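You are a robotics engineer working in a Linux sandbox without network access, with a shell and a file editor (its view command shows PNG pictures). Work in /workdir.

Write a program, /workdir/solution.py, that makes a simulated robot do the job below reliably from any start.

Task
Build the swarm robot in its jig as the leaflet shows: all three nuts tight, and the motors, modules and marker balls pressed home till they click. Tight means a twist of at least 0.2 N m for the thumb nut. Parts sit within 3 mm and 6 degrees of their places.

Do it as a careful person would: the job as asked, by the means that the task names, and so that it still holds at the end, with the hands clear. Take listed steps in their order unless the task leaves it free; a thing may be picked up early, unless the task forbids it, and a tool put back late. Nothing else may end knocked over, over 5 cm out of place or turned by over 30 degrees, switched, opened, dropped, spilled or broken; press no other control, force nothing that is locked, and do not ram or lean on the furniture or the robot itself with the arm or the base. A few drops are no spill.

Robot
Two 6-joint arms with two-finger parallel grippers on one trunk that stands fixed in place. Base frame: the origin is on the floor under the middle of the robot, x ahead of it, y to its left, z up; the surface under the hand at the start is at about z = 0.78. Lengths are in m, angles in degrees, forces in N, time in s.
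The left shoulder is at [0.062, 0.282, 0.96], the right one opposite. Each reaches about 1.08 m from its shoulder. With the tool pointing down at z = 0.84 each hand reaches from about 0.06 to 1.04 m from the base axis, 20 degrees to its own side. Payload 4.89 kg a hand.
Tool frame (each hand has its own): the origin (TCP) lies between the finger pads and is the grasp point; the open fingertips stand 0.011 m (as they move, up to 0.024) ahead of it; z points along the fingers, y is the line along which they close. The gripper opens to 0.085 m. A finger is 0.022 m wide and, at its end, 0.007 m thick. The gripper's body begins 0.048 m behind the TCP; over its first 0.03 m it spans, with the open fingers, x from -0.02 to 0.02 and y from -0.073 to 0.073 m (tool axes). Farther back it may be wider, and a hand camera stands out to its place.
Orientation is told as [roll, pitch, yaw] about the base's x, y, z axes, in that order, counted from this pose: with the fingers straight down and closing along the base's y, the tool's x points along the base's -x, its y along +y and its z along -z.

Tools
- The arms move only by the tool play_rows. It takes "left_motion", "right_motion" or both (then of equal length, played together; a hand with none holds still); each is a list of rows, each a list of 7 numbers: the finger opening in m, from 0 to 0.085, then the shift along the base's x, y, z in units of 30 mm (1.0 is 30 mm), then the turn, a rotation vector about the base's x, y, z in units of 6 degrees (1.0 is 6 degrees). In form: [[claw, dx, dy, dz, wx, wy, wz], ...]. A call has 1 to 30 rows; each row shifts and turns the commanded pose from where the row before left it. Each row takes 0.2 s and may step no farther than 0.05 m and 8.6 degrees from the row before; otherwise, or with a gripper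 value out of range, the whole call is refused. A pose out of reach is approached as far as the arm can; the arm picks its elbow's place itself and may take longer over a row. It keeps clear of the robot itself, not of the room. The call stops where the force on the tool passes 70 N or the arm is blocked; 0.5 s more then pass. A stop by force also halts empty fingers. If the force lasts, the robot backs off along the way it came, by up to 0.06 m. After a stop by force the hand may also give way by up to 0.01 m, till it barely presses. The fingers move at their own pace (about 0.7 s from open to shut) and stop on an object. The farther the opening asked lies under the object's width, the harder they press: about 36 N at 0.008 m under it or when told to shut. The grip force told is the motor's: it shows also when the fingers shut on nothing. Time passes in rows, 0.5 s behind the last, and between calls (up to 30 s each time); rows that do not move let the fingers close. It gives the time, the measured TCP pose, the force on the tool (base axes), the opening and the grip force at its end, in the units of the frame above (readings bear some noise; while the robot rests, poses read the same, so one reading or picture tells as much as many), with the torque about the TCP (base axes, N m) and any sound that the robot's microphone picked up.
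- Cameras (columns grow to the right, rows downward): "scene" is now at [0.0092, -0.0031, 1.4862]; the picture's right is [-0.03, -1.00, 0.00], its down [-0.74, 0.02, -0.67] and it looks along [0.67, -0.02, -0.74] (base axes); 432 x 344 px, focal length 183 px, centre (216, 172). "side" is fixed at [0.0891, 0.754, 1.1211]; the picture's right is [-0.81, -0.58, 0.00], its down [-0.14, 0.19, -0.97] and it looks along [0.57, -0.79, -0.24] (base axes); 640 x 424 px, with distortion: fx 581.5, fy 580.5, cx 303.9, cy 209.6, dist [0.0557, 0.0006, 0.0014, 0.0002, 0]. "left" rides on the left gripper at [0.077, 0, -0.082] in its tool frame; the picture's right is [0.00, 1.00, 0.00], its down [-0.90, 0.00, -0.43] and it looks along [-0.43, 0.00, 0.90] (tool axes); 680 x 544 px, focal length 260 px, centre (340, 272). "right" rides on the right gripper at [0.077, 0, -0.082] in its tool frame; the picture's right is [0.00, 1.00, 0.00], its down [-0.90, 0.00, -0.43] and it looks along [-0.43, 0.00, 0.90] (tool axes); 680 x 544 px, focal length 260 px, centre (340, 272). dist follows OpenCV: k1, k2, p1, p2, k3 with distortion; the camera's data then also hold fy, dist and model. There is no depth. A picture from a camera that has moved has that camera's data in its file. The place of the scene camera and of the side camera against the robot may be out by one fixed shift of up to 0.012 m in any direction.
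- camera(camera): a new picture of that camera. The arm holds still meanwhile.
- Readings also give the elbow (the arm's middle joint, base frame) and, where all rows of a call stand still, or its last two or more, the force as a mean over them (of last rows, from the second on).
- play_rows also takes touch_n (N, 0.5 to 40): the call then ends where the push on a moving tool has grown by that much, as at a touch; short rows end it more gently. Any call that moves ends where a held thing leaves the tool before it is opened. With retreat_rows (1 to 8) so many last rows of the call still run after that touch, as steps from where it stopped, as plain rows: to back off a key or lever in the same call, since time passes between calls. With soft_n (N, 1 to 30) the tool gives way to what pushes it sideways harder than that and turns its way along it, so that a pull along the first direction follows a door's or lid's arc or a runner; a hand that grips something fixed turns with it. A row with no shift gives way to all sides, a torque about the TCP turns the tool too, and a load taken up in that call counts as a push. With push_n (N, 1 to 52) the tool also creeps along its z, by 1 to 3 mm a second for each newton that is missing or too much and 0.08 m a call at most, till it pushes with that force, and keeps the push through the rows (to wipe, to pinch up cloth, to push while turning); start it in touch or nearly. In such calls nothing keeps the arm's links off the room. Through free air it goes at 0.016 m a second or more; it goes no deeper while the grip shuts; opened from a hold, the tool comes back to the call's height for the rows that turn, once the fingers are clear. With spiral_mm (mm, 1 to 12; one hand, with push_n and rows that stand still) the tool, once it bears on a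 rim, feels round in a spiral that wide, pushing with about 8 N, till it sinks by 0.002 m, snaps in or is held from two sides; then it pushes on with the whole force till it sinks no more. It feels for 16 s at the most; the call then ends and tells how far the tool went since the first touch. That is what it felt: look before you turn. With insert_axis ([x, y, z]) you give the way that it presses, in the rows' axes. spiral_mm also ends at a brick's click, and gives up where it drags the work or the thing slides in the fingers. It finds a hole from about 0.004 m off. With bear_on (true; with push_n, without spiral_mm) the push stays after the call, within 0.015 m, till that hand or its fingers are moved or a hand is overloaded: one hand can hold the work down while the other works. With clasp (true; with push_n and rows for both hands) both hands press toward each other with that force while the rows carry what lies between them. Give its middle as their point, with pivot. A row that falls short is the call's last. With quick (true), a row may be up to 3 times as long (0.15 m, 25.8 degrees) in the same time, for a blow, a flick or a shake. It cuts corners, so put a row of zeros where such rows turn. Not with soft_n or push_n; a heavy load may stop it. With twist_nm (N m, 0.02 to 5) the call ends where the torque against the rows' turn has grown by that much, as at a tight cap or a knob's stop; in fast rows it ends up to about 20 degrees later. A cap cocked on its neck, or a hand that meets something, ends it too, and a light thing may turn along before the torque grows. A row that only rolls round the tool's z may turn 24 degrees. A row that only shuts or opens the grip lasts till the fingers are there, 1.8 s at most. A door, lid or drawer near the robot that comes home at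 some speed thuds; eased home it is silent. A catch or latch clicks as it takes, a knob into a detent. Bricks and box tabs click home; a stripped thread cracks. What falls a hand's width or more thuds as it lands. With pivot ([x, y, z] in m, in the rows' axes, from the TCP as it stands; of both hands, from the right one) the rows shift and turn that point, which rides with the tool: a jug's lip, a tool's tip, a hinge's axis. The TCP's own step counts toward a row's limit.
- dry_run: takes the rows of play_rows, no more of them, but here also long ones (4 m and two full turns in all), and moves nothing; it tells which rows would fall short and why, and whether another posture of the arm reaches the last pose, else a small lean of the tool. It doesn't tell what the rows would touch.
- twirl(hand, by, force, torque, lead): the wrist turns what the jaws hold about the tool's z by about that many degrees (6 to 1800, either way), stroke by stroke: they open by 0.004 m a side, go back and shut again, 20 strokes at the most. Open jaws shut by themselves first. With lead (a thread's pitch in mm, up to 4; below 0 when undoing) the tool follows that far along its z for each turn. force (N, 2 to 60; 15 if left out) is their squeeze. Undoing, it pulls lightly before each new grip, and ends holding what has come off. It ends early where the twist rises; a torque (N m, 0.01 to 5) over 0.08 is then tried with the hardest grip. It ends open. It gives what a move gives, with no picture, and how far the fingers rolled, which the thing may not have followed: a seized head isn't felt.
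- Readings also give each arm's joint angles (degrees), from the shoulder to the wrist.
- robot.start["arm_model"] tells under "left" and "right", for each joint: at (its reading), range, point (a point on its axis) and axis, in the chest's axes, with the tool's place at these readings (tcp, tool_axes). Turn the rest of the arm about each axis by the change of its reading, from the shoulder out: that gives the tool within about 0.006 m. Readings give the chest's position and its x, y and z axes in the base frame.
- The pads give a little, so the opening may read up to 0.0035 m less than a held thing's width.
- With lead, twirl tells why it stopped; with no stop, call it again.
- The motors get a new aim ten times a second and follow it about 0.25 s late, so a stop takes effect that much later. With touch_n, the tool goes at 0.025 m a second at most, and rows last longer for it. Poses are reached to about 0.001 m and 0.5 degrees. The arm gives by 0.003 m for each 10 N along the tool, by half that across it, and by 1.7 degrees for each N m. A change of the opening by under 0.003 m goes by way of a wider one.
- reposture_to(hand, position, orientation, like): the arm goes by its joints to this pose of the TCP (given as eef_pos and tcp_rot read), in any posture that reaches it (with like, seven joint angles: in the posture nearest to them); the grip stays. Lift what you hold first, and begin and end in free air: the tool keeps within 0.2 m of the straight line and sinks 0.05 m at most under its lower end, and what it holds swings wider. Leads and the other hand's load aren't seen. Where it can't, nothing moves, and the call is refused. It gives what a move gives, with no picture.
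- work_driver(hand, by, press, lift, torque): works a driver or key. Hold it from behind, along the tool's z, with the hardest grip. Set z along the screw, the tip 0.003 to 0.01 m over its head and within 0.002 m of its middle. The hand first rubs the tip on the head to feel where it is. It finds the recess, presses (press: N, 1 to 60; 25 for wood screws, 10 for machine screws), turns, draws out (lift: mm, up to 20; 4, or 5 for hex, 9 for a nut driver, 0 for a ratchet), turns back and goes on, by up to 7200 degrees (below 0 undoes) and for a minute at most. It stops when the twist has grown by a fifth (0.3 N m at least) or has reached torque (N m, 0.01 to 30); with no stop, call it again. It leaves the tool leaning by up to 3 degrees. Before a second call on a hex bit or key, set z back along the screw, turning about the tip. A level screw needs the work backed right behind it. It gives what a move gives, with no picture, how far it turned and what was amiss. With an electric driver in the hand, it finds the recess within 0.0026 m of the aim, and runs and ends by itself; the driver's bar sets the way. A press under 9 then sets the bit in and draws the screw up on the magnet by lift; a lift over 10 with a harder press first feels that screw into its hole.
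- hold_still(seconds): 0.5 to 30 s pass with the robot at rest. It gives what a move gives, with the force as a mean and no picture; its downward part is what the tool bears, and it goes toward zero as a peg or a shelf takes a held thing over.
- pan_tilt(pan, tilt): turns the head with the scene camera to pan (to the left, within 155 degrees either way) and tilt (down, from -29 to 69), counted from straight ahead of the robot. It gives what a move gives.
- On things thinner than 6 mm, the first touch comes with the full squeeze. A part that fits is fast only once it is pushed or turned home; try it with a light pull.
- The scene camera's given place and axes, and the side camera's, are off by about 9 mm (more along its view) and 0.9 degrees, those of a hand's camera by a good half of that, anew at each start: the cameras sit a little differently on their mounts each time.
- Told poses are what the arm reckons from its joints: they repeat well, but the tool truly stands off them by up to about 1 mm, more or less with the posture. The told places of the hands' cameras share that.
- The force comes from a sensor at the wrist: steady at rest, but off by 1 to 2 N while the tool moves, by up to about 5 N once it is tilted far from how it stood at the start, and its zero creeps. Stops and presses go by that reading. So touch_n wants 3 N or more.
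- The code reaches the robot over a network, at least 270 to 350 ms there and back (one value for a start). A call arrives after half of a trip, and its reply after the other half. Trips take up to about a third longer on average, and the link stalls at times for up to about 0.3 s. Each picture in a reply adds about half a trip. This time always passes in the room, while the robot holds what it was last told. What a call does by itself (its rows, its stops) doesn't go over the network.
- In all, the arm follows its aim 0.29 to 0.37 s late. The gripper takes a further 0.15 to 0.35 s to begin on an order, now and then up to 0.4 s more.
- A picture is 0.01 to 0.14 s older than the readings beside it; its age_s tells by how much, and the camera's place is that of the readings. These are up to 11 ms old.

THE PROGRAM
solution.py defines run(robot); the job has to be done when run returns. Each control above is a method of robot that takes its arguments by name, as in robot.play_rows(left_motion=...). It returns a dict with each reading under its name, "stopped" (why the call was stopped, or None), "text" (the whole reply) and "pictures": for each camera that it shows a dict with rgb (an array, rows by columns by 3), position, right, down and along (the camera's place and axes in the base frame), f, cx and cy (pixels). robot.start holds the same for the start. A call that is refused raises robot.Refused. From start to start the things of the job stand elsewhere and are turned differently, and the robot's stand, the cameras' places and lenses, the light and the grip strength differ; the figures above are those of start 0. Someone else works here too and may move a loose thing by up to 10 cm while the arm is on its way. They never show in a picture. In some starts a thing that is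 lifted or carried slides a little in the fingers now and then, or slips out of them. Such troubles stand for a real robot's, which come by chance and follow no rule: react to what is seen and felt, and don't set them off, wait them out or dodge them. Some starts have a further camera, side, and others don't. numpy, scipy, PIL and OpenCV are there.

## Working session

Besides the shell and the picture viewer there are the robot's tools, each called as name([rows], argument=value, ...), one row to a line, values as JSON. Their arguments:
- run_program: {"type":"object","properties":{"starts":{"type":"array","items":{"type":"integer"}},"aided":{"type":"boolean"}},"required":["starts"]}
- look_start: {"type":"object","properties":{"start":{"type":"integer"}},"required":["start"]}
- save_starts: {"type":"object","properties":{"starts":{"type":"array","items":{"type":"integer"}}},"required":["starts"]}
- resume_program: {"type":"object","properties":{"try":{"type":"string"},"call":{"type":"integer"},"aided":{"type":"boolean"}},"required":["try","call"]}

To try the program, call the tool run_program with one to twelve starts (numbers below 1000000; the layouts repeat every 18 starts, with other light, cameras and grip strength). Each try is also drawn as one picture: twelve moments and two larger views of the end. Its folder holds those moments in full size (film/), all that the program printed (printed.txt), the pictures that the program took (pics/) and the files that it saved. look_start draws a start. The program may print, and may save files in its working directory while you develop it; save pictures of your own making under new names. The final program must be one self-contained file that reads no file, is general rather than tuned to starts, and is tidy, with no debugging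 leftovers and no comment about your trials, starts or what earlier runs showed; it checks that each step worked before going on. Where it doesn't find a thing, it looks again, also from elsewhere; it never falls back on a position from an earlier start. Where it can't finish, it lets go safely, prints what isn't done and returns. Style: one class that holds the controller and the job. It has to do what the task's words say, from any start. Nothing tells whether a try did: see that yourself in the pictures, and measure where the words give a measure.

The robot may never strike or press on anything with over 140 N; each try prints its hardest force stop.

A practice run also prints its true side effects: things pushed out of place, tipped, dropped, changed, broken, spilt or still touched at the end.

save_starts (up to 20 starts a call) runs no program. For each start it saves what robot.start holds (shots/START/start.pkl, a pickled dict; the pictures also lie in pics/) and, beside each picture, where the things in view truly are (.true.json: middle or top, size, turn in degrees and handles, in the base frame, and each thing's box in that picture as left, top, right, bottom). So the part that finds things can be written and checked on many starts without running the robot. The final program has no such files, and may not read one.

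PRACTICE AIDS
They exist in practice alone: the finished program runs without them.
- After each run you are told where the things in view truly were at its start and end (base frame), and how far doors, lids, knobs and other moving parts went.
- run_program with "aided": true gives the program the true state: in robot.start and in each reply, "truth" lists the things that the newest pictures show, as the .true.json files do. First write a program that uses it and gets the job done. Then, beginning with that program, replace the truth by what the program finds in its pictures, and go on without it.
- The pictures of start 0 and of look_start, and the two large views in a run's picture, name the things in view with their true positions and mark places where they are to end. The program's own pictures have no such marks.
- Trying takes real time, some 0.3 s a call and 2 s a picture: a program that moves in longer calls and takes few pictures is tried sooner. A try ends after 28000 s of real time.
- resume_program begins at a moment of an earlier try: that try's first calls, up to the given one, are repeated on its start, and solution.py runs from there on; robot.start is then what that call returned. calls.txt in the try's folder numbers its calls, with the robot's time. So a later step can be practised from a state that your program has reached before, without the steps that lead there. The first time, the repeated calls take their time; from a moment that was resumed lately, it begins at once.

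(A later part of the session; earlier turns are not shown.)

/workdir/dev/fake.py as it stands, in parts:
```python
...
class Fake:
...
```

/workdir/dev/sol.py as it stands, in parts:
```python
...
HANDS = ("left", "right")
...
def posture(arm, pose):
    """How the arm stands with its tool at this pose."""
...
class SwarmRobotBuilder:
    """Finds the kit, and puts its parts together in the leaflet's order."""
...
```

```bash
cd /workdir && for f in dev/src/00_head.py dev/src/10_geometry.py dev/src/20_kit.py dev/src/30_arm.py; do echo "#### $f"; cat $f; done
```

```text
#### dev/src/00_head.py
"""Builds the swarm robot in its jig, step by step as the leaflet shows.

Lengths are in mm and angles in degrees, and poses are 4 x 4 matrices; metres
appear only where the robot is spoken to. Everything is found with the hand
cameras, by fitting solid models of the kit's parts to their pictures.
"""
import functools
import itertools
from types import SimpleNamespace as Record

import cv2
import numpy as np
from numpy.linalg import inv, norm
from scipy.optimize import least_squares
from scipy.spatial import ConvexHull
from scipy.spatial.transform import Rotation

cv2.setNumThreads(1)

#### dev/src/10_geometry.py

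# ---------------------------------------------------------------- geometry

UP = np.array([0.0, 0.0, 1.0])
FINGERS_DOWN = np.diag([-1.0, 1.0, -1.0, 1.0])


def shift(x=0.0, y=0.0, z=0.0):
    pose = np.eye(4)
    pose[:3, 3] = x, y, z
    return pose


def turn(x=0.0, y=0.0, z=0.0):
    """The pose that turns by this rotation vector."""
    pose = np.eye(4)
    pose[:3, :3] = cv2.Rodrigues(np.radians([x, y, z]))[0]
    return pose


def place(pose, points):
    return np.asarray(points, float) @ pose[:3, :3].T + pose[:3, 3]


def moved_to(pose, position):
    pose = pose.copy()
    pose[:3, 3] = position
    return pose


def unit(vectors):
    return vectors / np.maximum(norm(vectors, axis=-1, keepdims=True), 1e-12)


def angle(a, b):
    return np.degrees(np.arccos(np.clip(unit(a) @ unit(b), -1, 1)))


def swing(a, b):
    """The shortest rotation vector that takes direction a to direction b."""
    return unit(np.cross(a, b)) * angle(a, b)


def tilt(pose):
    return angle(pose[:3, 2], UP)


def heading(vector):
    return np.degrees(np.arctan2(vector[1], vector[0]))


def wrapped(degrees):
    return (degrees + 180) % 360 - 180


def step_between(a, b):
    """The shift and the rotation vector, in base axes, from pose a to pose b."""
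    return b[:3, 3] - a[:3, 3], Rotation.from_matrix(b[:3, :3] @ a[:3, :3].T).as_rotvec(degrees=True)


def distance(a, b):
    return norm(a[:3, 3] - b[:3, 3])


def directions(count):
    """Unit vectors spread evenly over the sphere."""
    z = (np.arange(count) + 0.5) / count * 2 - 1
    around = np.arange(count) * np.pi * (3 - np.sqrt(5))
    return np.c_[np.sqrt(1 - z * z) * np.cos(around), np.sqrt(1 - z * z) * np.sin(around), z]


def solid(colour, *point_sets):
    """The convex solid that spans these points."""
    points = np.concatenate(point_sets)
    return Record(colour=colour, points=points, planes=np.unique(ConvexHull(points).equations.round(5), axis=0))


def box(centre, size, rounding=0.0):
    corners = np.array(list(itertools.product((-1, 1), repeat=3)))
    bulge = unit(np.array(list(itertools.product((0.0, 1.0), repeat=3))[1:])) if rounding else np.zeros((1, 3))
    return (centre + corners[:, None] * (np.array(size) / 2 + rounding * (bulge - 1))).reshape(-1, 3)


def cylinder(diameter, low, high, at=(0, 0), sides=24):
    around = np.arange(sides) * 2 * np.pi / sides
    ring = np.array(at) + diameter / 2 * np.c_[np.cos(around), np.sin(around)]
    return np.concatenate([np.c_[ring, np.full(sides, z)] for z in (low, high)])


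def wheel(diameter, low, high):
    """A cylinder along x."""
    return cylinder(diameter, low, high, sides=32)[:, [2, 0, 1]]


def box_surface(low, high, spacing):
    """Points that cover the faces of a box."""
    axes = [np.linspace(a, b, int(np.ceil(abs(b - a) / spacing)) + 1) for a, b in zip(low, high)]
    points = np.stack(np.meshgrid(*axes), -1).reshape(-1, 3)
    return points[(np.isclose(points, low) | np.isclose(points, high)).any(1)]

#### dev/src/20_kit.py

# ---------------------------------------------------------------- the kit
# The jig's and the chassis' frame lies on the table under the middle of the
# chassis; the board's lies in the middle of its upper face.

STUDS = np.array([(62.0, 50.0), (62.0, -50.0), (-62.0, 0.0)])
POSTS = ((68, 0, 26), (-62, 52, 20), (-62, -52, 32))
MAT_TOP, PLATE_TOP, STUD_TOP = 9.0, 25.0, 73.0
BOARD_AT_REST, BOARD_FITTED = 21.3, 63.4

MAT = [solid("mat", box((0, 10, MAT_TOP / 2), (260, 820, MAT_TOP)))]
FIXTURES = [solid("black", box((x * 76, y * 60, 19), (24, 24, 20))) for x in (-1, 1) for y in (-1, 1)]
CHASSIS = [
    solid("orange", *(cylinder(16, 21, PLATE_TOP, (x * 72, y * 56), 16) for x in (-1, 1) for y in (-1, 1))),
    solid("red", box((-22, 37.5, 28.5), (27, 51, 7))),
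    solid("blue", box((-22, -37.5, 28.5), (27, 51, 7))),
    solid("orange", box((33, 0, 28), (42, 80, 6))),
    *(solid("steel", cylinder(6, PLATE_TOP, STUD_TOP - 2, at, 12), cylinder(3.5, PLATE_TOP, STUD_TOP, at, 12))
      for at in STUDS),
]
BOARD = [
    solid("board", box((0, 0, -1.2), (156, 124, 2.4))),
    solid("steel", box((8, 0, 10), (26, 26, 20))),
    solid("purple", box((0, 42, 3.5), (13.3, 26.2, 7))),
    solid("yellow", box((0, -42, 3.5), (13.3, 26.2, 7))),
    *(solid("black", cylinder(8, 0, top, (x, y), 12)) for x, y, top in POSTS),
    *(solid("steel", cylinder(4, top, top + 5.5, (x, y), 8)) for x, y, top in POSTS),
    *(solid("yellow", cylinder(15, 0, 0.1, at)) for at in STUDS),
]
BATTERY = [solid("black", box((0, 0, 0), (72, 34, 22), 2.5)), solid("lime", box((0, -11.3, 10), (72.2, 11.6, 2.4), 1))]
SPACER = [solid("steel", cylinder(14, -17.3, 17.3), cylinder(12.6, -18, 18)),
          solid("black", cylinder(7.4, 18, 18.1, sides=16)), solid("black", cylinder(7.4, -18.1, -18, sides=16))]
NUT = [solid("brass", cylinder(25.6, -4.5, 4.5, sides=32)), solid("brass", cylinder(13, -9.5, -4.5)),
       solid("black", cylinder(6.5, 4.5, 4.6, sides=16)), solid("black", cylinder(6.5, -9.6, -9.5, sides=16))]
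BALL = [solid("grey", 9.5 * directions(200)), solid("black", cylinder(13, -16.5, -6))]


def motor(colour):
    return [solid(colour, box((0, 0, 0), (24, 20, 20), 1)), solid("steel", box((-20.5, 0, 0), (17, 19, 19), 3)),
            solid("black", box((-30.6, 0, 0), (2.8, 19.8, 19.8))), solid("black", wheel(44, 24.5, 31.5), wheel(41, 23, 33)),
            solid(colour, wheel(32, 22.7, 23)), solid(colour, wheel(32, 33, 33.3))]


def module(colour):
    return [solid(colour, box((0, 0, 0), (24, 13, 22), 1)), solid("brass", box((0, 0, -14), (17.5, 5, 6)))]


LEAFLET = [solid("paper", box((x + 80, 0, x * 0.88 + 9), (160, 380, x * 1.76 + 18))) for x in range(0, 150, 10)]
#### dev/src/30_arm.py

# ---------------------------------------------------------------- arm and gripper

HANDS = ("left", "right")
WIDE_OPEN = 85.0
LENS = np.array([77.0, 0.0, -82.0])
ROW_TURN = 8.0


def other(hand):
    return HANDS[1 - HANDS.index(hand)]


def fingertip(opening):
    """How far the fingertips stand ahead of the TCP at this opening."""
    return np.interp(opening, (20, 35, 50, 65, 75, 85), (24.2, 23.1, 21.1, 18.0, 15.0, 11.2))


def gripper_boxes(opening):
    """Boxes (low corner, high corner) in the tool frame round the fingers, and round the rest of the gripper."""
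    half, tip = opening / 2, fingertip(opening)
    fingers, body = [], [((-20, -66, -80), (20, 66, tip - 60)), ((-42, -55, -150), (42, 55, -78)),
                         ((40, -26, -125), (108, 26, -68))]
    for side in (-1, 1):
        fingers += [((-11, side * half, tip - 18), (11, side * (half + 7.5), tip)),
                    ((-11, side * half, tip - 38), (11, side * (half + 14), tip - 18))]
        body.append(((-19, side * half, tip - 62), (19, side * (half + 32), tip - 38)))
    return fingers, body


@functools.lru_cache(maxsize=32)
def gripper_points(opening):
    """Points that cover the fingers closely, and the rest of the gripper coarsely."""
    return [np.concatenate([box_surface(low, high, spacing) for low, high in boxes])
            for boxes, spacing in zip(gripper_boxes(opening), (3, 10))]


def arm_from(model, chest):
    """The main measures of an arm, from the joints that the robot tells."""
    joint = (np.array(model["point"]) + chest) * 1000
    across, forward = np.array(model["axis"][1]), unit(np.array(model["axis"][5]))
    upper, fore = (norm(np.cross(joint[b] - joint[a], across)) for a, b in ((1, 3), (3, 4)))
    tcp = (np.array(model["tcp"]) + chest) * 1000
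    return Record(base=joint[0], side=(joint[5] - joint[0]) @ across, span=upper + fore,
                  link=abs((joint[6] - joint[5]) @ forward), hand=norm(np.cross(tcp - joint[5], forward)))


def posture(arm, pose):
    """How the arm stands with its tool at this pose."""
    x, y, z, position = pose[:3].T
    wrist = position - arm.hand * z
    bearing = heading(wrist - arm.base) - np.degrees(np.arcsin(arm.side / max(norm((wrist - arm.base)[:2]), 200)))
    across = turn(z=bearing)[:3, 1]
    forward = unit(np.cross(z, across))
    knee = wrist - arm.link * forward
    forearm_end = knee - arm.side * across
    return Record(bearing=bearing, roll=heading([-x @ forward, -y @ forward]), bend=angle(z, across),
                  slack=arm.span - norm(forearm_end - arm.base),
                  joints=np.array([wrist + 70 * z, wrist, wrist - 40 * z, knee, forearm_end]))


def in_reach(arm, pose, slack=8.0):
    stance = posture(arm, pose)
    return slack < stance.slack < arm.span - 190 and abs(stance.roll) < 170 and 25 < stance.bend < 155


def drawn_in(arm, pose):
    """The pose, drawn toward the shoulder until the arm reaches it with ease."""
    inward = unit((arm.base - pose[:3, 3]) * (1, 1, 0))
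    for _ in range(60):
        if posture(arm, pose).slack > 15:
            break
        pose = shift(*10 * inward) @ pose
    return pose


def path_between(arm, start, goal, step, step_turn):
    """Poses from start to goal; the wrist rolls the way that keeps it off its end stop."""
    ends = []
    for pose in (start, goal):
        lean = swing(-UP, pose[:3, 2])
        stance = posture(arm, pose)
        about = stance.bearing + stance.roll
        yaw = about + wrapped(heading((turn(*-lean) @ pose @ FINGERS_DOWN)[:3, 0]) - about)
        ends.append(np.r_[pose[:3, 3], lean, yaw])
    change = ends[1] - ends[0]
    count = int(np.ceil(max(norm(change[:3]) / step, norm(change[3:]) / step_turn, 1)))
    return [shift(*at[:3]) @ turn(*at[3:6]) @ turn(z=at[6]) @ FINGERS_DOWN for at in np.linspace(*ends, count + 1)]
```

```bash
cd /workdir && for f in dev/src/40_pictures.py dev/src/60_motion.py dev/collect.py dev/build.sh; do echo "#### $f"; cat $f; done
```

```text
#### dev/src/40_pictures.py

# ---------------------------------------------------------------- pictures


def view_from(picture):
    """A picture with the pose and the lens of its camera, and a mask of what the gripper leaves clear."""
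    pose = shift(*np.asarray(picture["position"]) * 1000)
    pose[:3, :3] = Rotation.from_matrix(np.c_[picture["right"], picture["down"], picture["along"]]).as_matrix()
    rgb = np.ascontiguousarray(picture["rgb"], np.uint8)
    return Record(rgb=rgb, pose=pose, f=picture["f"], centre=np.array([picture["cx"], picture["cy"]]) - 0.5,
                  clear=np.ones(rgb.shape[:2], np.uint8), gain=np.ones(3, np.float32))


def changed(record, **fields):
    return Record(**{**vars(record), **fields})


def project(view, points):
    local = (np.asarray(points, float) - view.pose[:3, 3]) @ view.pose[:3, :3]
    return view.centre + view.f * local[..., :2] / np.maximum(local[..., 2:], 1.0)


def sample(image, pixels, how=cv2.INTER_LINEAR):
    """The image at a row or a grid of pixels; zero outside it."""
    grid = np.clip(pixels, -9, 9999).astype(np.float32)
    return cv2.remap(image, grid, None, how) if grid.ndim == 3 else cv2.remap(image, grid[None], None, how)[0]


def plane_grid(frame, half_x, half_y, step):
    """A grid of points in the xy plane of a frame."""
    x, y = np.meshgrid(np.arange(-half_x, half_x + step / 2, step), np.arange(-half_y, half_y + step / 2, step),
                       indexing="ij")
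    return place(frame, np.stack([x, y, np.zeros_like(x)], -1))


def paint(image, pixels, value):
    outline = cv2.convexHull(np.clip(pixels * 8, -1e5, 1e5).round().astype(np.int32))
    cv2.fillConvexPoly(image, outline, value, shift=3)


def ring_likeness(view, centre, reach, step):
    """How much each point of a level grid round the centre looks like one of the board's gold rings."""
    radius = norm(plane_grid(np.eye(4), 10, 10, step), axis=-1)
    ring = cv2.GaussianBlur(np.select([radius < 4, radius < 7.5], [-0.4, 1.0]).astype(np.float32), (0, 0), 0.6 / step)
    red = sample(view.rgb, project(view, plane_grid(shift(*centre), reach + 10, reach + 10, step)), cv2.INTER_CUBIC)
    likeness = cv2.matchTemplate(red[..., 0].astype(np.float32), ring, cv2.TM_CCOEFF_NORMED)
    points = plane_grid(shift(*centre), reach, reach, step)
    clear = cv2.erode(view.clear, np.ones((25, 25), np.uint8), borderValue=0)
    return points, np.clip(likeness, 0, 1) * sample(clear, project(view, points))


def find_rings(view, board, reach, yaws):
    """The board's pose as one picture shows it, and the pixel of each ring that is seen well."""
    points, likeness = ring_likeness(view, board[:3, 3], reach + 85, 1.0)
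    likeness = cv2.blur(cv2.dilate(likeness ** 2, np.ones((7, 7), np.uint8)), (5, 5))
    best = 0.0
    for turned in [turn(z=heading(board[:3, 0]) + yaw) for yaw in yaws]:
        corners = (STUDS @ turned[:2, :2].T).round().astype(int) + 85
        total = sum(likeness[i:i + 2 * reach + 1, j:j + 2 * reach + 1] for i, j in corners)
        i, j = np.unravel_index(total.argmax(), total.shape)
        if total[i, j] > best:
            best, board = total[i, j], moved_to(turned, points[i + 85, j + 85])
    rings = {}
    for number, at in enumerate(STUDS):
        points, likeness = ring_likeness(view, place(board, (*at, 0)), 7, 0.25)
        if likeness.max() > 0.72:
            weight = np.clip(likeness - likeness.max() + 0.03, 0, None)
            rings[number] = project(view, np.tensordot(weight, points, 2) / weight.sum(dtype=float))
    return board, rings


def solve_mount(sightings, board):
    """How a hand camera really sits, and where the board is, from its rings as seen from several sides."""
    def poses(x):
        return shift(*x[:3]) @ turn(*x[3:6]), board @ shift(*x[6:9]) @ turn(*x[9:])

    def misfit(x):
        mount, pose = poses(x)
        errors = [project(changed(view, pose=view.pose @ mount), place(pose, (*STUDS[number], 0))) - pixel
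                  for view, rings in sightings for number, pixel in rings.items()]
        return np.concatenate(errors + [x[:3] * 0.01, x[3:6] * 0.2, x[9:11]])

    result = least_squares(misfit, np.zeros(12), loss="soft_l1", f_scale=0.3)
    return *poses(result.x), np.median(np.abs(result.fun))

#### dev/src/60_motion.py

# ---------------------------------------------------------------- controller and job

BRISK, CARRYING, GENTLE = 40.0, 22.0, 8.0
MAP_CORNER, MAP_SIZE = np.array([150, -850]), (1100, 1700)


class SwarmRobotBuilder:
    """Finds the kit, and puts its parts together in the leaflet's order."""

    def __init__(self, robot):
        self.robot = robot
        chest = np.array(robot.start["chest position"])
        self.arm = {hand: arm_from(robot.start["arm_model"][hand], chest) for hand in HANDS}
        self.tool, self.width, self.squeeze, self.force = {}, {}, {}, {}
        self.load = dict.fromkeys(HANDS)
        self.heard = ""
        self.take_in(robot.start)
        self.aim = dict(self.tool)
        self.opening = dict.fromkeys(HANDS, WIDE_OPEN)
        self.mount = {hand: np.eye(4) for hand in HANDS}
        self.lens = {hand: inv(self.tool[hand]) @ view_from(robot.start["pictures"][hand]).pose for hand in HANDS}
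        self.gain = {hand: np.ones(3, np.float32) for hand in HANDS}
        self.table = 780.0
        self.jig = self.chassis = self.leaflet = None
        self.parts = []
        self.terrain = {}

    # ------------------------------------------------------------ talking to the robot

    def take_in(self, reply):
        """Notes the readings of a reply, and tells why its call ended early ("" if it didn't)."""
        for hand in HANDS:
            pose = shift(*np.array(reply[f"{hand}_eef_pos"]) * 1000)
            pose[:3, :3] = Rotation.from_euler("xyz", reply[f"{hand}_tcp_rot"], degrees=True).as_matrix()
            self.tool[hand] = pose @ FINGERS_DOWN
            self.width[hand] = reply[f"{hand}_grip_width"] * 1000
            self.squeeze[hand] = reply[f"{hand}_finger_force"]
            self.force[hand] = np.array(reply[f"{hand}_force"])
        self.heard += str(reply.get("heard") or "")
        return reply["stopped"] or ("out of reach" if "out of reach" in reply["text"] else "")

    def follow(self, hand, poses, step=BRISK, opening=None, **options):
        """Moves the tool through the poses, by at most `step` a row. Tells why it stopped early, if it did."""
        if opening is not None:
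            self.opening[hand] = float(np.clip(opening, 0, WIDE_OPEN))
        rows = []
        for pose in poses:
            move, spin = step_between(self.aim[hand], pose)
            count = int(np.ceil(max(norm(move) / step, norm(spin) / (ROW_TURN + 0.5), 1) - 1e-6))
            rows += [[self.opening[hand] / 1000, *map(float, move / count / 30), *map(float, spin / count / 6)]] * count
            self.aim[hand] = pose
        for first in range(0, len(rows), 30):
            stopped = self.take_in(self.robot.play_rows(**{f"{hand}_motion": rows[first:first + 30]}, **options))
            if stopped or "push_n" in options or "soft_n" in options:
                self.aim[hand] = self.tool[hand]
                return stopped
        return ""

    def stay(self, hand, rows=2, **options):
        return self.follow(hand, [self.aim[hand]] * rows, **options)

    def look(self, hand):
        """A picture from a hand's camera, with the hand's own fingers masked out."""
        view = view_from(self.robot.camera(camera=hand)["pictures"][hand])
        view.pose, view.gain = view.pose @ self.mount[hand], self.gain[hand]
        return view

    # ------------------------------------------------------------ keeping clear

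    def standing_things(self):
        """Solids and pose of all that is known to stand on the table."""
        things = [(MAT + FIXTURES, self.jig), (CHASSIS, self.chassis), (LEAFLET, self.leaflet)]
        things += [(part.kind.solids, part.pose) for part in self.parts]
        return [(solids, pose) for solids, pose in things if pose is not None]

    def map_terrain(self, without=None):
        """Maps the height of all known things, widened by several margins."""
        heights = np.zeros(MAP_SIZE, np.int16)
        blocks = [place(pose, block.points) for solids, pose in self.standing_things() for block in solids
                  if without is None or pose is not without.pose]
        for points in sorted(blocks, key=lambda points: points[:, 2].max()):
            paint(heights, (points[:, :2] - MAP_CORNER)[:, ::-1], round(10 * (points[:, 2].max() - self.table)))
        for margin in (1, 4, 8, 16):
            brush = cv2.getStructuringElement(cv2.MORPH_ELLIPSE, (2 * margin + 1,) * 2)
            self.terrain[margin] = cv2.dilate(heights, brush)

    def headroom(self, points, margin):
        """By how much the points clear everything that is within the margin of them sideways."""
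        cells = np.clip((points[:, :2] - MAP_CORNER).round().astype(int), 0, np.array(MAP_SIZE) - 1)
        return (points[:, 2] - self.table - self.terrain[margin][cells[:, 0], cells[:, 1]] / 10).min()

    def raised_clear(self, hand, pose, openings):
        """The pose, raised as far as the hand and its load need to pass over things."""
        points = [cover[::thinning] for opening in openings
                  for cover, thinning in zip(gripper_points(round(opening)), (5, 1))]
        if self.load[hand]:
            points.append(place(self.load[hand].in_hand, self.load[hand].part.kind.cover))
        return shift(z=max(0.0, 12 - self.headroom(place(pose, np.concatenate(points)), 16))) @ pose

    def travel(self, hand, goal, opening=None):
        """Takes the tool to the goal over whatever stands between, and no higher than that needs."""
        step = CARRYING if self.load[hand] else BRISK
        openings = {self.width[hand], self.width[hand] if opening is None else opening}
        path = [self.raised_clear(hand, pose, openings)
                for pose in path_between(self.arm[hand], self.aim[hand], goal, step / 4.6, ROW_TURN / 4)]
        heights = np.array([pose[2, 3] for pose in path])
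        heights = np.minimum(np.maximum.accumulate(heights), np.maximum.accumulate(heights[::-1])[::-1])
        level = np.linspace(self.aim[hand][2, 3], goal[2, 3], len(path))
        needed = np.where(heights > level + 0.01, heights, 0.0)
        stops = [*range(0, len(path) - 1, 4), len(path) - 1]
        route = [moved_to(path[i], (*path[i][:2, 3], max(heights[i], needed[max(i - 4, 0):i + 5].max()))) for i in stops]
        stopped = distance(route[0], self.aim[hand]) > 1 and self.follow(hand, route[:1], CARRYING)
        landing = [route[-1], goal] if distance(route[-1], goal) > 0.01 else []
        return stopped or self.follow(hand, route[1:] + landing + [goal], step, opening)

    def park(self, hand):
        """Draws a hand back to its own side, out of the other one's way."""
        goal = shift(430, self.arm[hand].base[1] * 1.2, self.table + 270) @ FINGERS_DOWN
        if distance(self.tool[hand], goal) > 20:
            self.travel(hand, goal, WIDE_OPEN)

    def viewpoint(self, hand, target, attitude, height, slope=(0.0, -0.1)):
        """The tool pose from which the camera, so high over the target, sees it at this slope from its axis."""
        camera = moved_to(attitude, 0) @ self.lens[hand]
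        ray = camera[:3, :3] @ (*slope, 1)
        pose = drawn_in(self.arm[hand], moved_to(attitude, target + ray * height / ray[2] - camera[:3, 3]))
        return drawn_in(self.arm[hand], self.raised_clear(hand, pose, [WIDE_OPEN]))

    def facing(self, hand, target, roll=0.0, lean=0.0):
        """The fingers-down attitude with the wrist rolled so far from its middle, leaning away from the shoulder."""
        bearing = posture(self.arm[hand], moved_to(FINGERS_DOWN, target)).bearing
        return turn(z=bearing) @ turn(y=-lean) @ turn(z=roll) @ FINGERS_DOWN

    def look_from(self, hand, pose):
        self.travel(hand, pose, WIDE_OPEN)
        return self.look(hand)

#### dev/collect.py

import pickle, json, glob, os, re, time
def run(robot):
    np.set_printoptions(suppress=True, precision=2, linewidth=200)
    b = SwarmRobotBuilder(robot); t0=time.time()
    lay=int(re.search(r'start(\d+)',os.getcwd()).group(1))%18
    T={}
    for f in glob.glob(f'/workdir/shots/{lay}/pics/*.true.json'):
        for t in json.load(open(f))['things']: T[(t['name'],tuple(t['centre']))]=t
    T=[T[k] for k in sorted(T)]
    c=np.array([t for t in T if t['name']=='robot chassis'][0]['centre'])*1000
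    b.jig=b.chassis=shift(c[0],c[1],780); b.leaflet=b.jig@shift(160,0,0)
    board=b.jig@shift(0,-185,BOARD_AT_REST)
    b.parts=[Record(kind=Record(solids=BOARD),pose=board),Record(kind=Record(solids=[solid('x',box((0,0,28),(400,1200,56)))]),pose=b.jig)]
    b.map_terrain()
    st=Record(tag='',n=0,truth=None)
    cam=robot.camera
    class R2:
        def __getattr__(s,k): return getattr(robot,k)
        def camera(s,camera):
            r=cam(camera=camera); st.n+=1; st.truth=r.get('truth')
            pickle.dump(dict(pic=r['pictures'][camera],truth=st.truth,hand=camera,tool=dict(b.tool),width=dict(b.width)),open('v_%03d_%s.pkl'%(st.n,st.tag),'wb')); return r
    b.robot=R2()
    log=open('log.txt','w')
    for h in HANDS: b.park(h)
    st.tag='scene'; b.robot.camera(camera='scene')
    for h in ('right','left'):
        b.park(other(h)); st.tag='over'; tg=board[:3,3]
        v=b.look_from(h,b.viewpoint(h,tg+[0,90,0],b.facing(h,tg,0,15),250))
        bd,r=find_rings(v,board@shift(10,20,0),60,range(-180,180,3)); print('over',bd[:3,3],heading(bd[:3,0]),len(r),file=log)
        S=[]; st.tag='cal'
        for roll,lean,sl in ((-100,25,(0.2,-0.3)),(-50,0,(-0.3,-0.35)),(0,30,(0,-0.25)),(50,0,(0.3,-0.35)),(100,25,(-0.2,-0.3))):
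            v=b.look_from(h,b.viewpoint(h,tg,b.facing(h,tg,roll,lean),170,sl)); S.append((v,find_rings(v,bd,25,(-2,0,2))[1]))
        b.mount[h],bd,e=solve_mount(S,bd); print(h,[len(s[1]) for s in S],np.r_[step_between(np.eye(4),b.mount[h])],np.r_[step_between(board,bd)],e,file=log)
        st.tag='survey'; sg=1 if h=='left' else -1
        for x,y in ((-170,80),(10,80),(10,260),(10,440),(-170,440),(-170,260)):
            b.look_from(h,drawn_in(b.arm[h],b.jig@shift(x+77,sg*y,190)@FINGERS_DOWN))
    pickle.dump(b.mount,open('mount.pkl','wb'))
    todo=[t for t in T if t['name'] not in ('robot chassis','circuit board')]
    seen=set()
    for h in ('left','right'):
      b.park(other(h))
      for t in sorted(todo,key=lambda t:(t['centre'][2])):
        p=np.array(t['centre'])*1000
        if (p[1]>c[1]-30)!=(h=='left'): continue
        key=(t['name'],h,t['tilt'])
        if key in seen: continue
        seen.add(key)
        st.tag='close_'+t['name'].replace(' ','')+'_%d_%d_%d'%tuple(p.round())
        for sl in ((-0.6,-0.3),(0.6,-0.3),(0,0.25)):
            b.look_from(h,b.viewpoint(h,p,b.facing(h,p,0,10),150,sl))
    print('real',time.time()-t0,file=log)
#### dev/build.sh
#!/bin/bash
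cd /workdir; cat dev/src/*.py > dev/sol.py; cat dev/sol.py "$@" > solution.py; python3 -m py_compile solution.py; rm -rf __pycache__
```

```bash
cd /workdir && cat dev/fake.py; cat dev/t.py dev/t2.py; cat dev/geo.py; cat dev/mont.py dev/util.py; cat dev/aid.py dev/base.py
```

```text
"""Kinematics-only stand-in for the robot, to catch plain bugs before a run."""
import pickle,numpy as np,copy
from scipy.spatial.transform import Rotation as Rot
class Fake:
    class Refused(Exception): pass
    def __init__(s,n):
        s.start=pickle.load(open(f'/workdir/shots/{n}/start.pkl','rb')); s.d=copy.deepcopy(s.start); s.t=0
    def play_rows(s,**k):
        for h in ('left','right'):
            rows=k.get(h+'_motion') or []
            assert len(rows)<=30
            for r in rows:
                assert np.linalg.norm(r[1:4])*30<=50 and np.linalg.norm(r[4:])*6<=8.6,r
                s.d[h+'_eef_pos']=list(np.array(s.d[h+'_eef_pos'])+np.array(r[1:4])*0.03)
                s.d[h+'_tcp_rot']=list((Rot.from_rotvec(np.array(r[4:])*6,degrees=True)*Rot.from_euler('xyz',s.d[h+'_tcp_rot'],degrees=True)).as_euler('xyz',degrees=True)); s.d[h+'_grip_width']=r[0]; s.t+=0.2
            if rows: s.t+=0.9; print(h,len(rows),np.round(s.d[h+'_eef_pos'],3),np.round(s.d[h+'_tcp_rot']),round(s.t))
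        return s.d
    def camera(s,camera): return {'pictures':{camera:s.start['pictures'][camera]}}
from geo import *
from g3 import extra
# leaflet corners (pixel in rotated montage coordinates), gripper outline check
P=extra(range(1,7))
def tri(obs):
    return least_squares(lambda X:np.concatenate([proj(P[i],X)-[679-u,543-v] for i,u,v in obs]),[0.95,0,0.9]).x*1e3-[680,-20,780]
print('TL',tri([(0,232,204),(2,814-680,204),(4,1396-1360,206),(1,233,612-544),(5,1393-1360,612-544)]))
print('BL',tri([(1,209,1000-544),(3,777-680,1001-544)]))
print('TR',tri([(4,1944-1360,208)]*1+[(4,1944-1360,208)]))
for f in sorted(glob.glob('runs/006_start13/p_0*'))[46:51]:
    p=load(f); print(f[-13:],p['last']['t'],[t['centre'] for t in p['truth'] if t['name']=='marker ball'])
from util import *
o=[]
for s in range(18):
    d=pickle.load(open(f'shots/{s}/start.pkl','rb')); c=[t['centre'] for t in json.load(open(f'shots/{s}/pics/000_side.true.json'))['things'] if t['name']=='robot chassis'][0]
    o.append(ortho(d['pictures']['scene'],(c[0]+0.25,c[1]),(0.5,0.75),0.005,0.78))
mont(o,'pics/m.png',6)
from cal0 import *
from scipy.spatial import ConvexHull
import itertools,functools
np.set_printoptions(suppress=True,linewidth=200,precision=2)
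def box(c,s,r=0.01):
    d=np.array([v for v in itertools.product((0,1),repeat=3) if any(v)],float); d/=np.linalg.norm(d,axis=1)[:,None]
    return np.concatenate([np.array(c)+np.array(g)*(np.array(s)/2-r+r*d) for g in itertools.product((-1,1),repeat=3)])
def cyl(d,a,b,ax=2,at=(0,0),n=32):
    t=np.arange(n)*2*np.pi/n
    P=np.concatenate([np.stack([at[0]+d/2*np.cos(t),at[1]+d/2*np.sin(t),0*t+z],1) for z in (a,b)])
    return P if ax==2 else P[:,[2,0,1]]
def sph(d,n=400):
    z=(np.arange(n)+.5)/n*2-1;t=np.arange(n)*2.39996; r=np.sqrt(1-z*z)
    return d/2*np.stack([r*np.cos(t),r*np.sin(t),z],1)
def samples(p,S,step=2):
    eq=[ConvexHull(s,qhull_options='QJ').equations for s in S]; out=[]
    for k,s in enumerate(S):
        uv=proj(p,s); h=cv2.convexHull(uv.astype(np.float32),returnPoints=False)[:,0]; g=np.roll(h,-1)
        e=uv[g]-uv[h]; L=np.linalg.norm(e,axis=1); cum=np.r_[0,np.cumsum(L)]; u=np.arange(0.5,cum[-1],step); i=np.searchsorted(cum,u)-1; t=((u-cum[i])/L[i])[:,None]
        X=s[h[i]]*(1-t)+s[g[i]]*t; n=np.stack([e[i,1],-e[i,0]],1)/L[i,None]
        ok=np.ones(len(X),bool)
        for j,E in enumerate(eq):
            if j==k: continue
            a=X@E[:,:3].T+E[:,3]+1e-5; b=(p['position']-X)@E[:,:3].T; tt=-a/b
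            lo=np.where(b<0,tt,0).max(1).clip(0); hi=np.where(b>0,tt,1).min(1); ok&=lo>=hi
        out.append((k,h[i][ok],g[i][ok],t[ok],n[ok]))
    return out
def edges(p,uv,n,sig):
    if 'sm' not in p: p['sm']=cv2.GaussianBlur(p['rgb'].astype(np.float32),(0,0),0.6)
    s=np.arange(-3*sig-1,3*sig+1.01,0.25); q=(uv[:,None]+s[None,:,None]*n[:,None]).astype(np.float32)
    I=cv2.remap(p['sm'],q[...,0],q[...,1],cv2.INTER_CUBIC); G=np.linalg.norm(I[:,4:]-I[:,:-4],axis=2); s=s[2:-2]
    pk=np.zeros_like(G); pk[:,1:-1]=G[:,1:-1]*((G[:,1:-1]>=G[:,2:])&(G[:,1:-1]>=G[:,:-2]))
    j=(pk*np.exp(-0.5*(s/sig)**2)).argmax(1); g=pk[np.arange(len(j)),j]
    return uv+s[j,None]*n,np.clip((g-4)/10,0,1)
def fit(shape,par,sets,free,sigs=(4,3,2,1.5,1,1),fixpose=()):
    """sets: list of [pics,pos,R]"""
    par=dict(par)
    def world(par,pos,R): return [s*1e-3@R.T+pos for s in shape(**par)]
    for it,sig in enumerate(sigs):
        fr=free if it>=2 else []
        obs=[]
        for si,(P,pos,R) in enumerate(sets):
            S=world(par,pos,R)
            for p in P:
                for k,h,g,t,n in samples(p,S):
                    if len(h): obs.append((si,p,k,h,g,t,n,*edges(p,proj(p,S[k][h]*(1-t)+S[k][g]*t),n,sig)))
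        def un(x):
            q=dict(par); q.update({k:par[k]+x[i] for i,k in enumerate(fr)}); x=x[len(fr):].reshape(-1,6).copy(); x[:,list(fixpose)]=0
            return q,[(s[1]+a[:3]*1e-3,Rot.from_rotvec(a[3:],degrees=True).as_matrix()@s[2]) for s,a in zip(sets,x)]
        def r(x):
            q,ps=un(x); W=[world(q,*a) for a in ps]
            return np.concatenate([((proj(p,W[si][k][h]*(1-t)+W[si][k][g]*t)-e)*n).sum(1)*w for si,p,k,h,g,t,n,e,w in obs]+[x*0.05])
        o=least_squares(r,np.zeros(len(fr)+6*len(sets)),loss='cauchy',f_scale=sig*0.4,max_nfev=8)
        par,ps=un(o.x)
        for s,a in zip(sets,ps): s[1],s[2]=a
    print({k:round(float(v),2) for k,v in par.items()},'med',np.median(abs(o.fun)).round(2))
    return par
def draw(shape,par,sets,r,size,at=None):
    out=[]
    for P,pos,R in sets:
        S=[s*1e-3@R.T+pos for s in shape(**par)]
        for p in P:
            c=proj(p,(np.concatenate(S).max(0)+np.concatenate(S).min(0))/2 if at is None else pos+R@np.array(at)*1e-3); im=crop(p['rgb'],c,r,size); im=(255*(im/255.)**0.7).astype(np.uint8)
            for k,h,g,t,n in samples(p,S,max(2,r*10/size)):
                for u in size/2-(proj(p,S[k][h]*(1-t)+S[k][g]*t)-c)*size/2/r: cv2.circle(im,tuple((u*16).astype(int)),10,(0,255,255),-1,cv2.LINE_AA,4)
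            out.append(im)
    return out
@functools.cache
def calx(s,h): return cal(f'005_start{s}',h,False,False)
def get(s,n,run='005'):
    P=[load(f) for f in sorted(glob.glob(f'runs/{run}_start{s}/p_*{n}*'))[:8 if 'cal' in n else 4]]
    P=[fix(p,calx(s,p['hand'])) for p in P]
    if 'cal' in n: return P
    c=P[0]['position']+0.125*P[0]['along']
    t=min([t for p in P for t in p['truth'] if t['name'].replace(' ','')[:4]==n[:4]],key=lambda t:np.linalg.norm(t['centre']-c))
    return P,t
def E(s,*a): return Rot.from_euler(s,a if len(a)>1 else a[0],degrees=True).as_matrix()
def rep(sets,ts):
    for (P,pos,R),t in zip(sets,ts): print('  truth centre in model',R.T@(t['centre']-pos)*1e3,'z %.4f'%pos[2],Rot.from_matrix(R).as_euler('ZYX',degrees=True),t['yaw'],t['tilt'])
import sys,glob
from PIL import Image
def mont(files,out,cols=3,scale=1.0,rot=False):
    ims=[Image.open(f).convert('RGB') if isinstance(f,str) else Image.fromarray(f) for f in files]
    if rot: ims=[i.rotate(180) for i in ims]
    ims=[i.resize((int(i.width*scale),int(i.height*scale)),Image.LANCZOS) for i in ims]
    w=max(i.width for i in ims);h=max(i.height for i in ims)
    cols=min(cols,len(ims))
    W=Image.new('RGB',(w*cols,h*((len(ims)+cols-1)//cols)))
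    for k,i in enumerate(ims): W.paste(i,((k%cols)*w,(k//cols)*h))
    W.save(out)
if __name__=='__main__':
    a=sys.argv[1:]
    mont(a[4:],a[0],int(a[1]),float(a[2]),int(a[3]))
import pickle,glob,numpy as np,cv2,os,sys,json
from mont import mont
def load(f):
    r=pickle.load(open(f,'rb')); h=list(r['pictures'])[0]; p=r['pictures'][h]; p['hand']=h; p['truth']=r.get('truth'); p['last']=r.get('last'); p['file']=f
    return p
def proj(p,X):
    d=np.asarray(X,float)-p['position']; z=d@p['along']
    return np.stack([p['cx']+p['f']*(d@p['right'])/z,p['cy']+p['f']*(d@p['down'])/z],-1)
def crop(im,c,r,size):
    k=size/(2*r)
    M=np.array([[-k,0,size/2+k*c[0]],[0,-k,size/2+k*c[1]]])
    return cv2.warpAffine(im,M,(size,size),flags=cv2.INTER_CUBIC)
def ortho(p,c,half,res,z):
    xs=c[0]+np.arange(half[0],-half[0],-res); ys=c[1]+np.arange(half[1],-half[1],-res)
    X=np.stack(np.broadcast_arrays(xs[:,None],ys[None,:],z),-1)
    uv=proj(p,X).astype(np.float32)
    return cv2.remap(p['rgb'],uv[...,0],uv[...,1],cv2.INTER_CUBIC)
Z=np.array([0,0,1.0]); mm=1e-3
def EE(s,*a): return Rot.from_euler(s,a if len(a)>1 else a[0],degrees=True).as_matrix()
class A(B):
    park={'left':[0.45,0.55,1.05],'right':[0.45,-0.55,1.05]}
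    def setup(s,start):
        import json,glob
        T={}
        for f in glob.glob(f'/workdir/shots/{start}/pics/*.true.json'):
            for t in json.load(open(f))['things']: T[(t['name'],tuple(t['centre']))]=t
        s.T=[T[k] for k in sorted(T)]
        s.o=np.array(s.get('robot chassis')[0]['centre']); s.o[2]=0.78
    def get(s,n): return [t for t in s.T if t['name']==n]
    def use(s,h):
        o='left' if h=='right' else 'right'
        s.sync(o)
        if np.linalg.norm(s.p[o]-s.park[o])>0.02: s.go(o,s.park[o],rpy())
    def up(s,h,z=0.95):
        s.sync(h); s.go(h,[*s.p[h][:2],z],v=0.02)
    def pick(s,h,tip,R,w,sq=0.008):
        s.use(h); p=np.array(tip)-R[:,2]*0.024
        s.go(h,[p[0],p[1],0.95],R,w+0.016); s.to(h,p-R[:,2]*0.04,R); s.pic(h,'pre'); s.to(h,p,R,v=0.01)
        s.play(h,s.rows(h,g=max(0,w-sq),n=1)+s.rows(h,n=2)); s.show(h,' grip'); s.up(h); s.show(h,' lift'); s.pic(h,'held')
    def hover(s,h,tip,R,dz):
        p=s.o+np.array(tip)*mm+Z*0.024
        print(' goal tcp',np.round((p-s.o)*1e3,1))
        s.go(h,[p[0],p[1],0.95],R); s.to(h,p+Z*dz*mm,R,v=0.02); s.show(h,' hover'); s.pic(h,'hover')
        s.go(h,s.p[h]-Z*(dz+4)*mm,v=0.002,touch_n=4); s.show(h,' touch'); s.sync(h)
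    def push(s,h,f,n=5,**k):
        s.go(h,n=n,push_n=f,**k); s.show(h,' push%s'%f)
    def rel(s,h,w,name):
        s.play(h,s.rows(h,g=w+0.01)+s.rows(h,n=2)); s.show(h,' open'); s.up(h); s.pic(h,'done')
        print(' ->',[(np.round((np.array(t['centre'])-s.o)*1e3).tolist(),t['yaw'],t['tilt']) for t in s.truth if t['name'] in (name,'robot chassis') and np.linalg.norm(np.array(t['centre'])-s.o)<0.15])
def motors(a):
    for t in a.get('gear motor'):
        red=t['centre'][1]>a.o[1]; h='left' if red else 'right'; print('motor',h)
        M=EE('ZY',t['yaw']+180*red,-t['tilt'])
        G=R0 if red else EE('Z',180)@R0
        G=R0
        a.pick(h,t['centre']+M@[-5.6*mm,0,-1*mm],M@G,0.020)
        sg=1 if red else -1
        a.hover(h,[-22,sg*43,33],EE('Z',sg*90)@G,14)
        a.push(h,15,spiral_mm=3); a.push(h,30); a.rel(h,0.02,'gear motor')
def battery(a):
    t=a.get('battery pack')[0]; h='left'; print('battery')
    y=(t['yaw']+90)%180-90
    a.pick(h,t['centre']-Z*2*mm,rpy(0,0,y),0.034); a.hover(h,[33,0,33],rpy(0,0,-90),14); a.push(h,10,spiral_mm=3); a.rel(h,0.034,'battery pack')
ST=[(62,50),(62,-50),(-62,0)]
def spacers(a):
    for t,s in zip(a.get('spacer'),ST):
        h='left'; print('spacer')
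        a.pick(h,t['centre']+Z*2*mm,rpy(),0.014); a.hover(h,[*s,44],rpy(),55)
        if a.p[h][2]-0.78>0.072: a.push(h,8,spiral_mm=3)
        a.rel(h,0.014,'spacer')
def board(a):
    t=a.get('circuit board')[0]; h='right'; print('board')
    a.pick(h,[t['centre'][0]+0.008,t['centre'][1],0.806],rpy(),0.026); a.hover(h,[8,0,67],rpy(),20); a.push(h,10,spiral_mm=3); a.rel(h,0.026,'circuit board')
def nuts(a):
    for t,s in zip(a.get('thumb nut'),ST):
        h='left'; print('nut')
        a.pick(h,t['centre']-Z*3*mm,rpy(),0.025); a.hover(h,[*s,67],rpy(),18); a.push(h,8,spiral_mm=3)
        for i in range(3):
            a.last=a.r.twirl(hand=h,by=1800,force=20,torque=0.3,lead=1.0); a.show(h,' twirl')
            if 'twist' in str(a.extra()): break
        a.sync(h); a.rel(h,0.026,'thumb nut')
def modules(a):
    for n,h,y in (('radio module','left',42),('sensor module','right',-42)):
        t=a.get(n)[0]; print(n)
        a.pick(h,t['centre']-Z*2*mm,rpy(0,0,(t['yaw']+90)%180-90),0.013); a.hover(h,[0,y,76],rpy(0,0,-90 if y>0 else 90),14); a.push(h,12,spiral_mm=3); a.push(h,25); a.rel(h,0.013,n)
def balls(a):
    for t,s in zip(a.get('marker ball'),((68,0,26),(-62,52,20),(-62,-52,32))):
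        h='right'; print('ball')
        a.pick(h,t['centre']-Z*4*mm,rpy(),0.019); a.hover(h,[s[0],s[1],63+s[2]+9],rpy(),14); a.push(h,12,spiral_mm=3); a.push(h,25); a.rel(h,0.019,'marker ball')
import numpy as np, time, pickle, os, sys
from scipy.spatial.transform import Rotation as Rot
R0 = np.diag([-1.0, 1.0, -1.0])
def rpy(r=0,p=0,y=0):
    return Rot.from_euler('xyz',[r,p,y],degrees=True).as_matrix()@R0
CAM = np.array([0.077,0,-0.082]); ALONG=np.array([-0.43,0,0.9028])
class B:
    def __init__(s, robot):
        s.r=robot; s.last=robot.start
        s.p={};s.R={};s.g={}
        for h in ('left','right'):
            s.sync(h); s.g[h]=min(0.085,max(0,s.last[h+'_grip_width']))
            if s.last[h+'_finger_force']>3: s.g[h]=max(0,s.g[h]-0.008)
        s.n=0
    def sync(s,h):
        s.p[h]=np.array(s.last[h+'_eef_pos']); s.R[h]=rpy(*s.last[h+'_tcp_rot'])
    def split(s,h,p,R):
        z=R[:,2]; ax=np.cross([0,0,-1.0],z); n=np.linalg.norm(ax)
        sw=ax/max(n,1e-9)*np.arctan2(n,-z[2])
        M=Rot.from_rotvec(-sw).as_matrix()@R@R0.T
        yaw=np.arctan2(M[1,0],M[0,0])
        sg=1 if h=='left' else -1
        w=(p-0.242*z)[:2]-[0.06,0.42*sg]
        hd=np.arctan2(w[1],w[0])+sg*np.arcsin(0.134/np.linalg.norm(w))
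        return sw,hd+(yaw-hd+np.pi)%(2*np.pi)-np.pi
    def rows(s,h,p=None,R=None,g=None,v=0.04,w=8,n=1):
        p=s.p[h] if p is None else np.array(p,float); R=s.R[h] if R is None else R; g=s.g[h] if g is None else g
        d=p-s.p[h]; s0,y0=s.split(h,s.p[h],s.R[h]); s1,y1=s.split(h,p,R)
        n=max(n,int(np.ceil(np.linalg.norm(d)/v)))
        while True:
            u=np.linspace(0,1,n+1)[:,None]
            Q=Rot.from_rotvec(s0+u*(s1-s0))*Rot.from_rotvec((y0+u*(y1-y0))*[0,0,1])
            rv=np.degrees((Q[1:]*Q[:-1].inv()).as_rotvec())
            if np.linalg.norm(rv,axis=1).max()<=w: break
            n+=1
        s.p[h]=p;s.R[h]=R;s.g[h]=g
        return [[float(g)]+list(map(float,d/n/0.03))+list(map(float,r/6)) for r in rv]
    def play(s,h,rows,**k):
        for i in range(0,len(rows),30):
            s.last=s.r.play_rows(**{h+'_motion':rows[i:i+30]},**k)
            if s.last['stopped'] or 'out of reach' in s.last['text']:
                (print('STOP',s.extra()) if not k else 0); s.sync(h); break
        if any(x in k for x in ('push_n','soft_n')): s.sync(h)
        return s.last
    def go(s,h,p=None,R=None,g=None,v=0.04,w=8,n=1,**k):
        return s.play(h,s.rows(h,p,R,g,v,w,n),**k)
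    def extra(s):
        return {k:v for k,v in s.last.items() if v is not None and k not in ('t','text','truth','pictures') and not k.startswith(('left_','right_','chest','head')) and 'allow a turn' not in k}
    def show(s,h,tag=''):
        L=s.last
        print(tag,L['t'],np.round((np.array(L[h+'_eef_pos'])-s.o)*1e3,1).tolist(),L[h+'_tcp_rot'],'F',L[h+'_force'],'Tz',L[h+'_torque'][2],'g',L[h+'_grip_width'],L[h+'_finger_force'],s.extra() or '')
    o=np.zeros(3)
    def to(s,h,p,R,g=None,**k):
        s.sync(h); s.play(h,s.rows(h,p,R,g,**k)+s.rows(h,n=1))
        for i in range(2):
            s.sync(h)
            if np.linalg.norm(s.p[h]-p)<0.0003: break
            s.play(h,s.rows(h,p,R)+s.rows(h,n=1))
    def pic(s,c,tag=None):
        r=dict(s.r.camera(camera=c)); r['last']={k:v for k,v in s.last.items() if k not in ('pictures','text','truth')}; s.truth=r.get('truth')
        s.n+=1
        pickle.dump(r,open('p_%03d_%s.pkl'%(s.n,tag or c),'wb'))
        return r['pictures'][c]
    def lookat(s,h,t,d,R,off=0,g=0.085):
        a=Rot.from_euler('y',off,degrees=True).apply(ALONG)
        return s.play(h,s.rows(h,np.array(t)-R@(a*d)-R@CAM,R,g)+s.rows(h,n=2))
```

View /workdir/start0/pics/000_side.png

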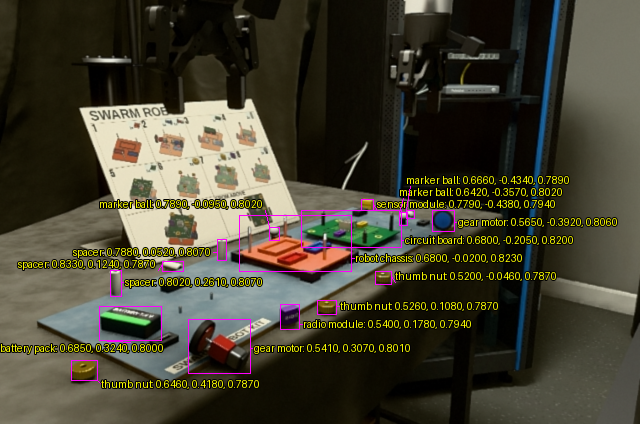

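```bash
cd /workdir && cat > dev/t3.py <<'E'
import sys; sys.path.insert(0,'dev')
from sol import *
from fake import Fake
r=Fake(0); b=SwarmRobotBuilder(r)
for h in HANDS: print(b.arm[h]); print(posture(b.arm[h],b.tool[h])); print(r.start[h+'_joint angles']); print(b.lens[h].round(3))
E
python3 dev/t3.py; dev/build.sh dev/collect.py; df -h /workdir | tail -1
```

```text
namespace(base=array([ 59.9, 420. , 959.9]), side=np.float64(-134.03889999999998), span=np.float64(817.0275216760022), link=np.float64(100.0784547472351), hand=np.float64(242.0301787276849))
namespace(bearing=np.float64(0.8227523307706885), roll=np.float64(-0.8227535837234816), bend=np.float64(90.09998969006422), slack=np.float64(270.18080226967663), joints=array([[ 566.5       ,  293.10024915, 1257.72991671],
       [ 566.5       ,  293.22242214, 1327.72981009],
       [ 566.5       ,  293.29223527, 1367.72974917],
       [ 466.4318633 ,  291.78537123, 1327.73231822],
       [ 464.50716608,  425.81045192, 1327.73231822]]))
[-0.8, 2.3, 0.0, 96.1, 98.3, 89.9, -0.8]
[[ -0.     -0.903  -0.429  76.2  ]
 [  1.     -0.     -0.     -0.941]
 [ -0.     -0.429   0.903 -80.998]
 [  0.      0.      0.      1.   ]]
namespace(base=array([  59.9, -420. ,  959.9]), side=np.float64(133.97839000000002), span=np.float64(817.0052548395537), link=np.float64(100.00768636892873), hand=np.float64(242.03003628256897))
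namespace(bearing=np.float64(12.399947957259991), roll=np.float64(-12.399947957259991), bend=np.float64(90.0), slack=np.float64(285.15290444075674), joints=array([[ 531.2       , -179.2       , 1226.23003628],
       [ 531.2       , -179.2       , 1296.23003628],
       [ 531.2       , -179.2       , 1336.23003628],
       [ 433.5252456 , -200.67509453, 1296.23003628],
       [ 462.29502015, -331.52810007, 1296.23003628]]))
[12.4, 4.0, 0.0, 98.9, 102.9, 90.0, 12.4]
[[-1.00e-03 -9.03e-01 -4.30e-01  7.62e+01]
 [ 1.00e+00 -1.00e-03 -1.00e-03 -2.00e-01]
 [ 0.00e+00 -4.30e-01  9.03e-01 -8.14e+01]
 [ 0.00e+00  0.00e+00  0.00e+00  1.00e+00]]
/dev/vda        252G  2.2G   79G   3% /
```

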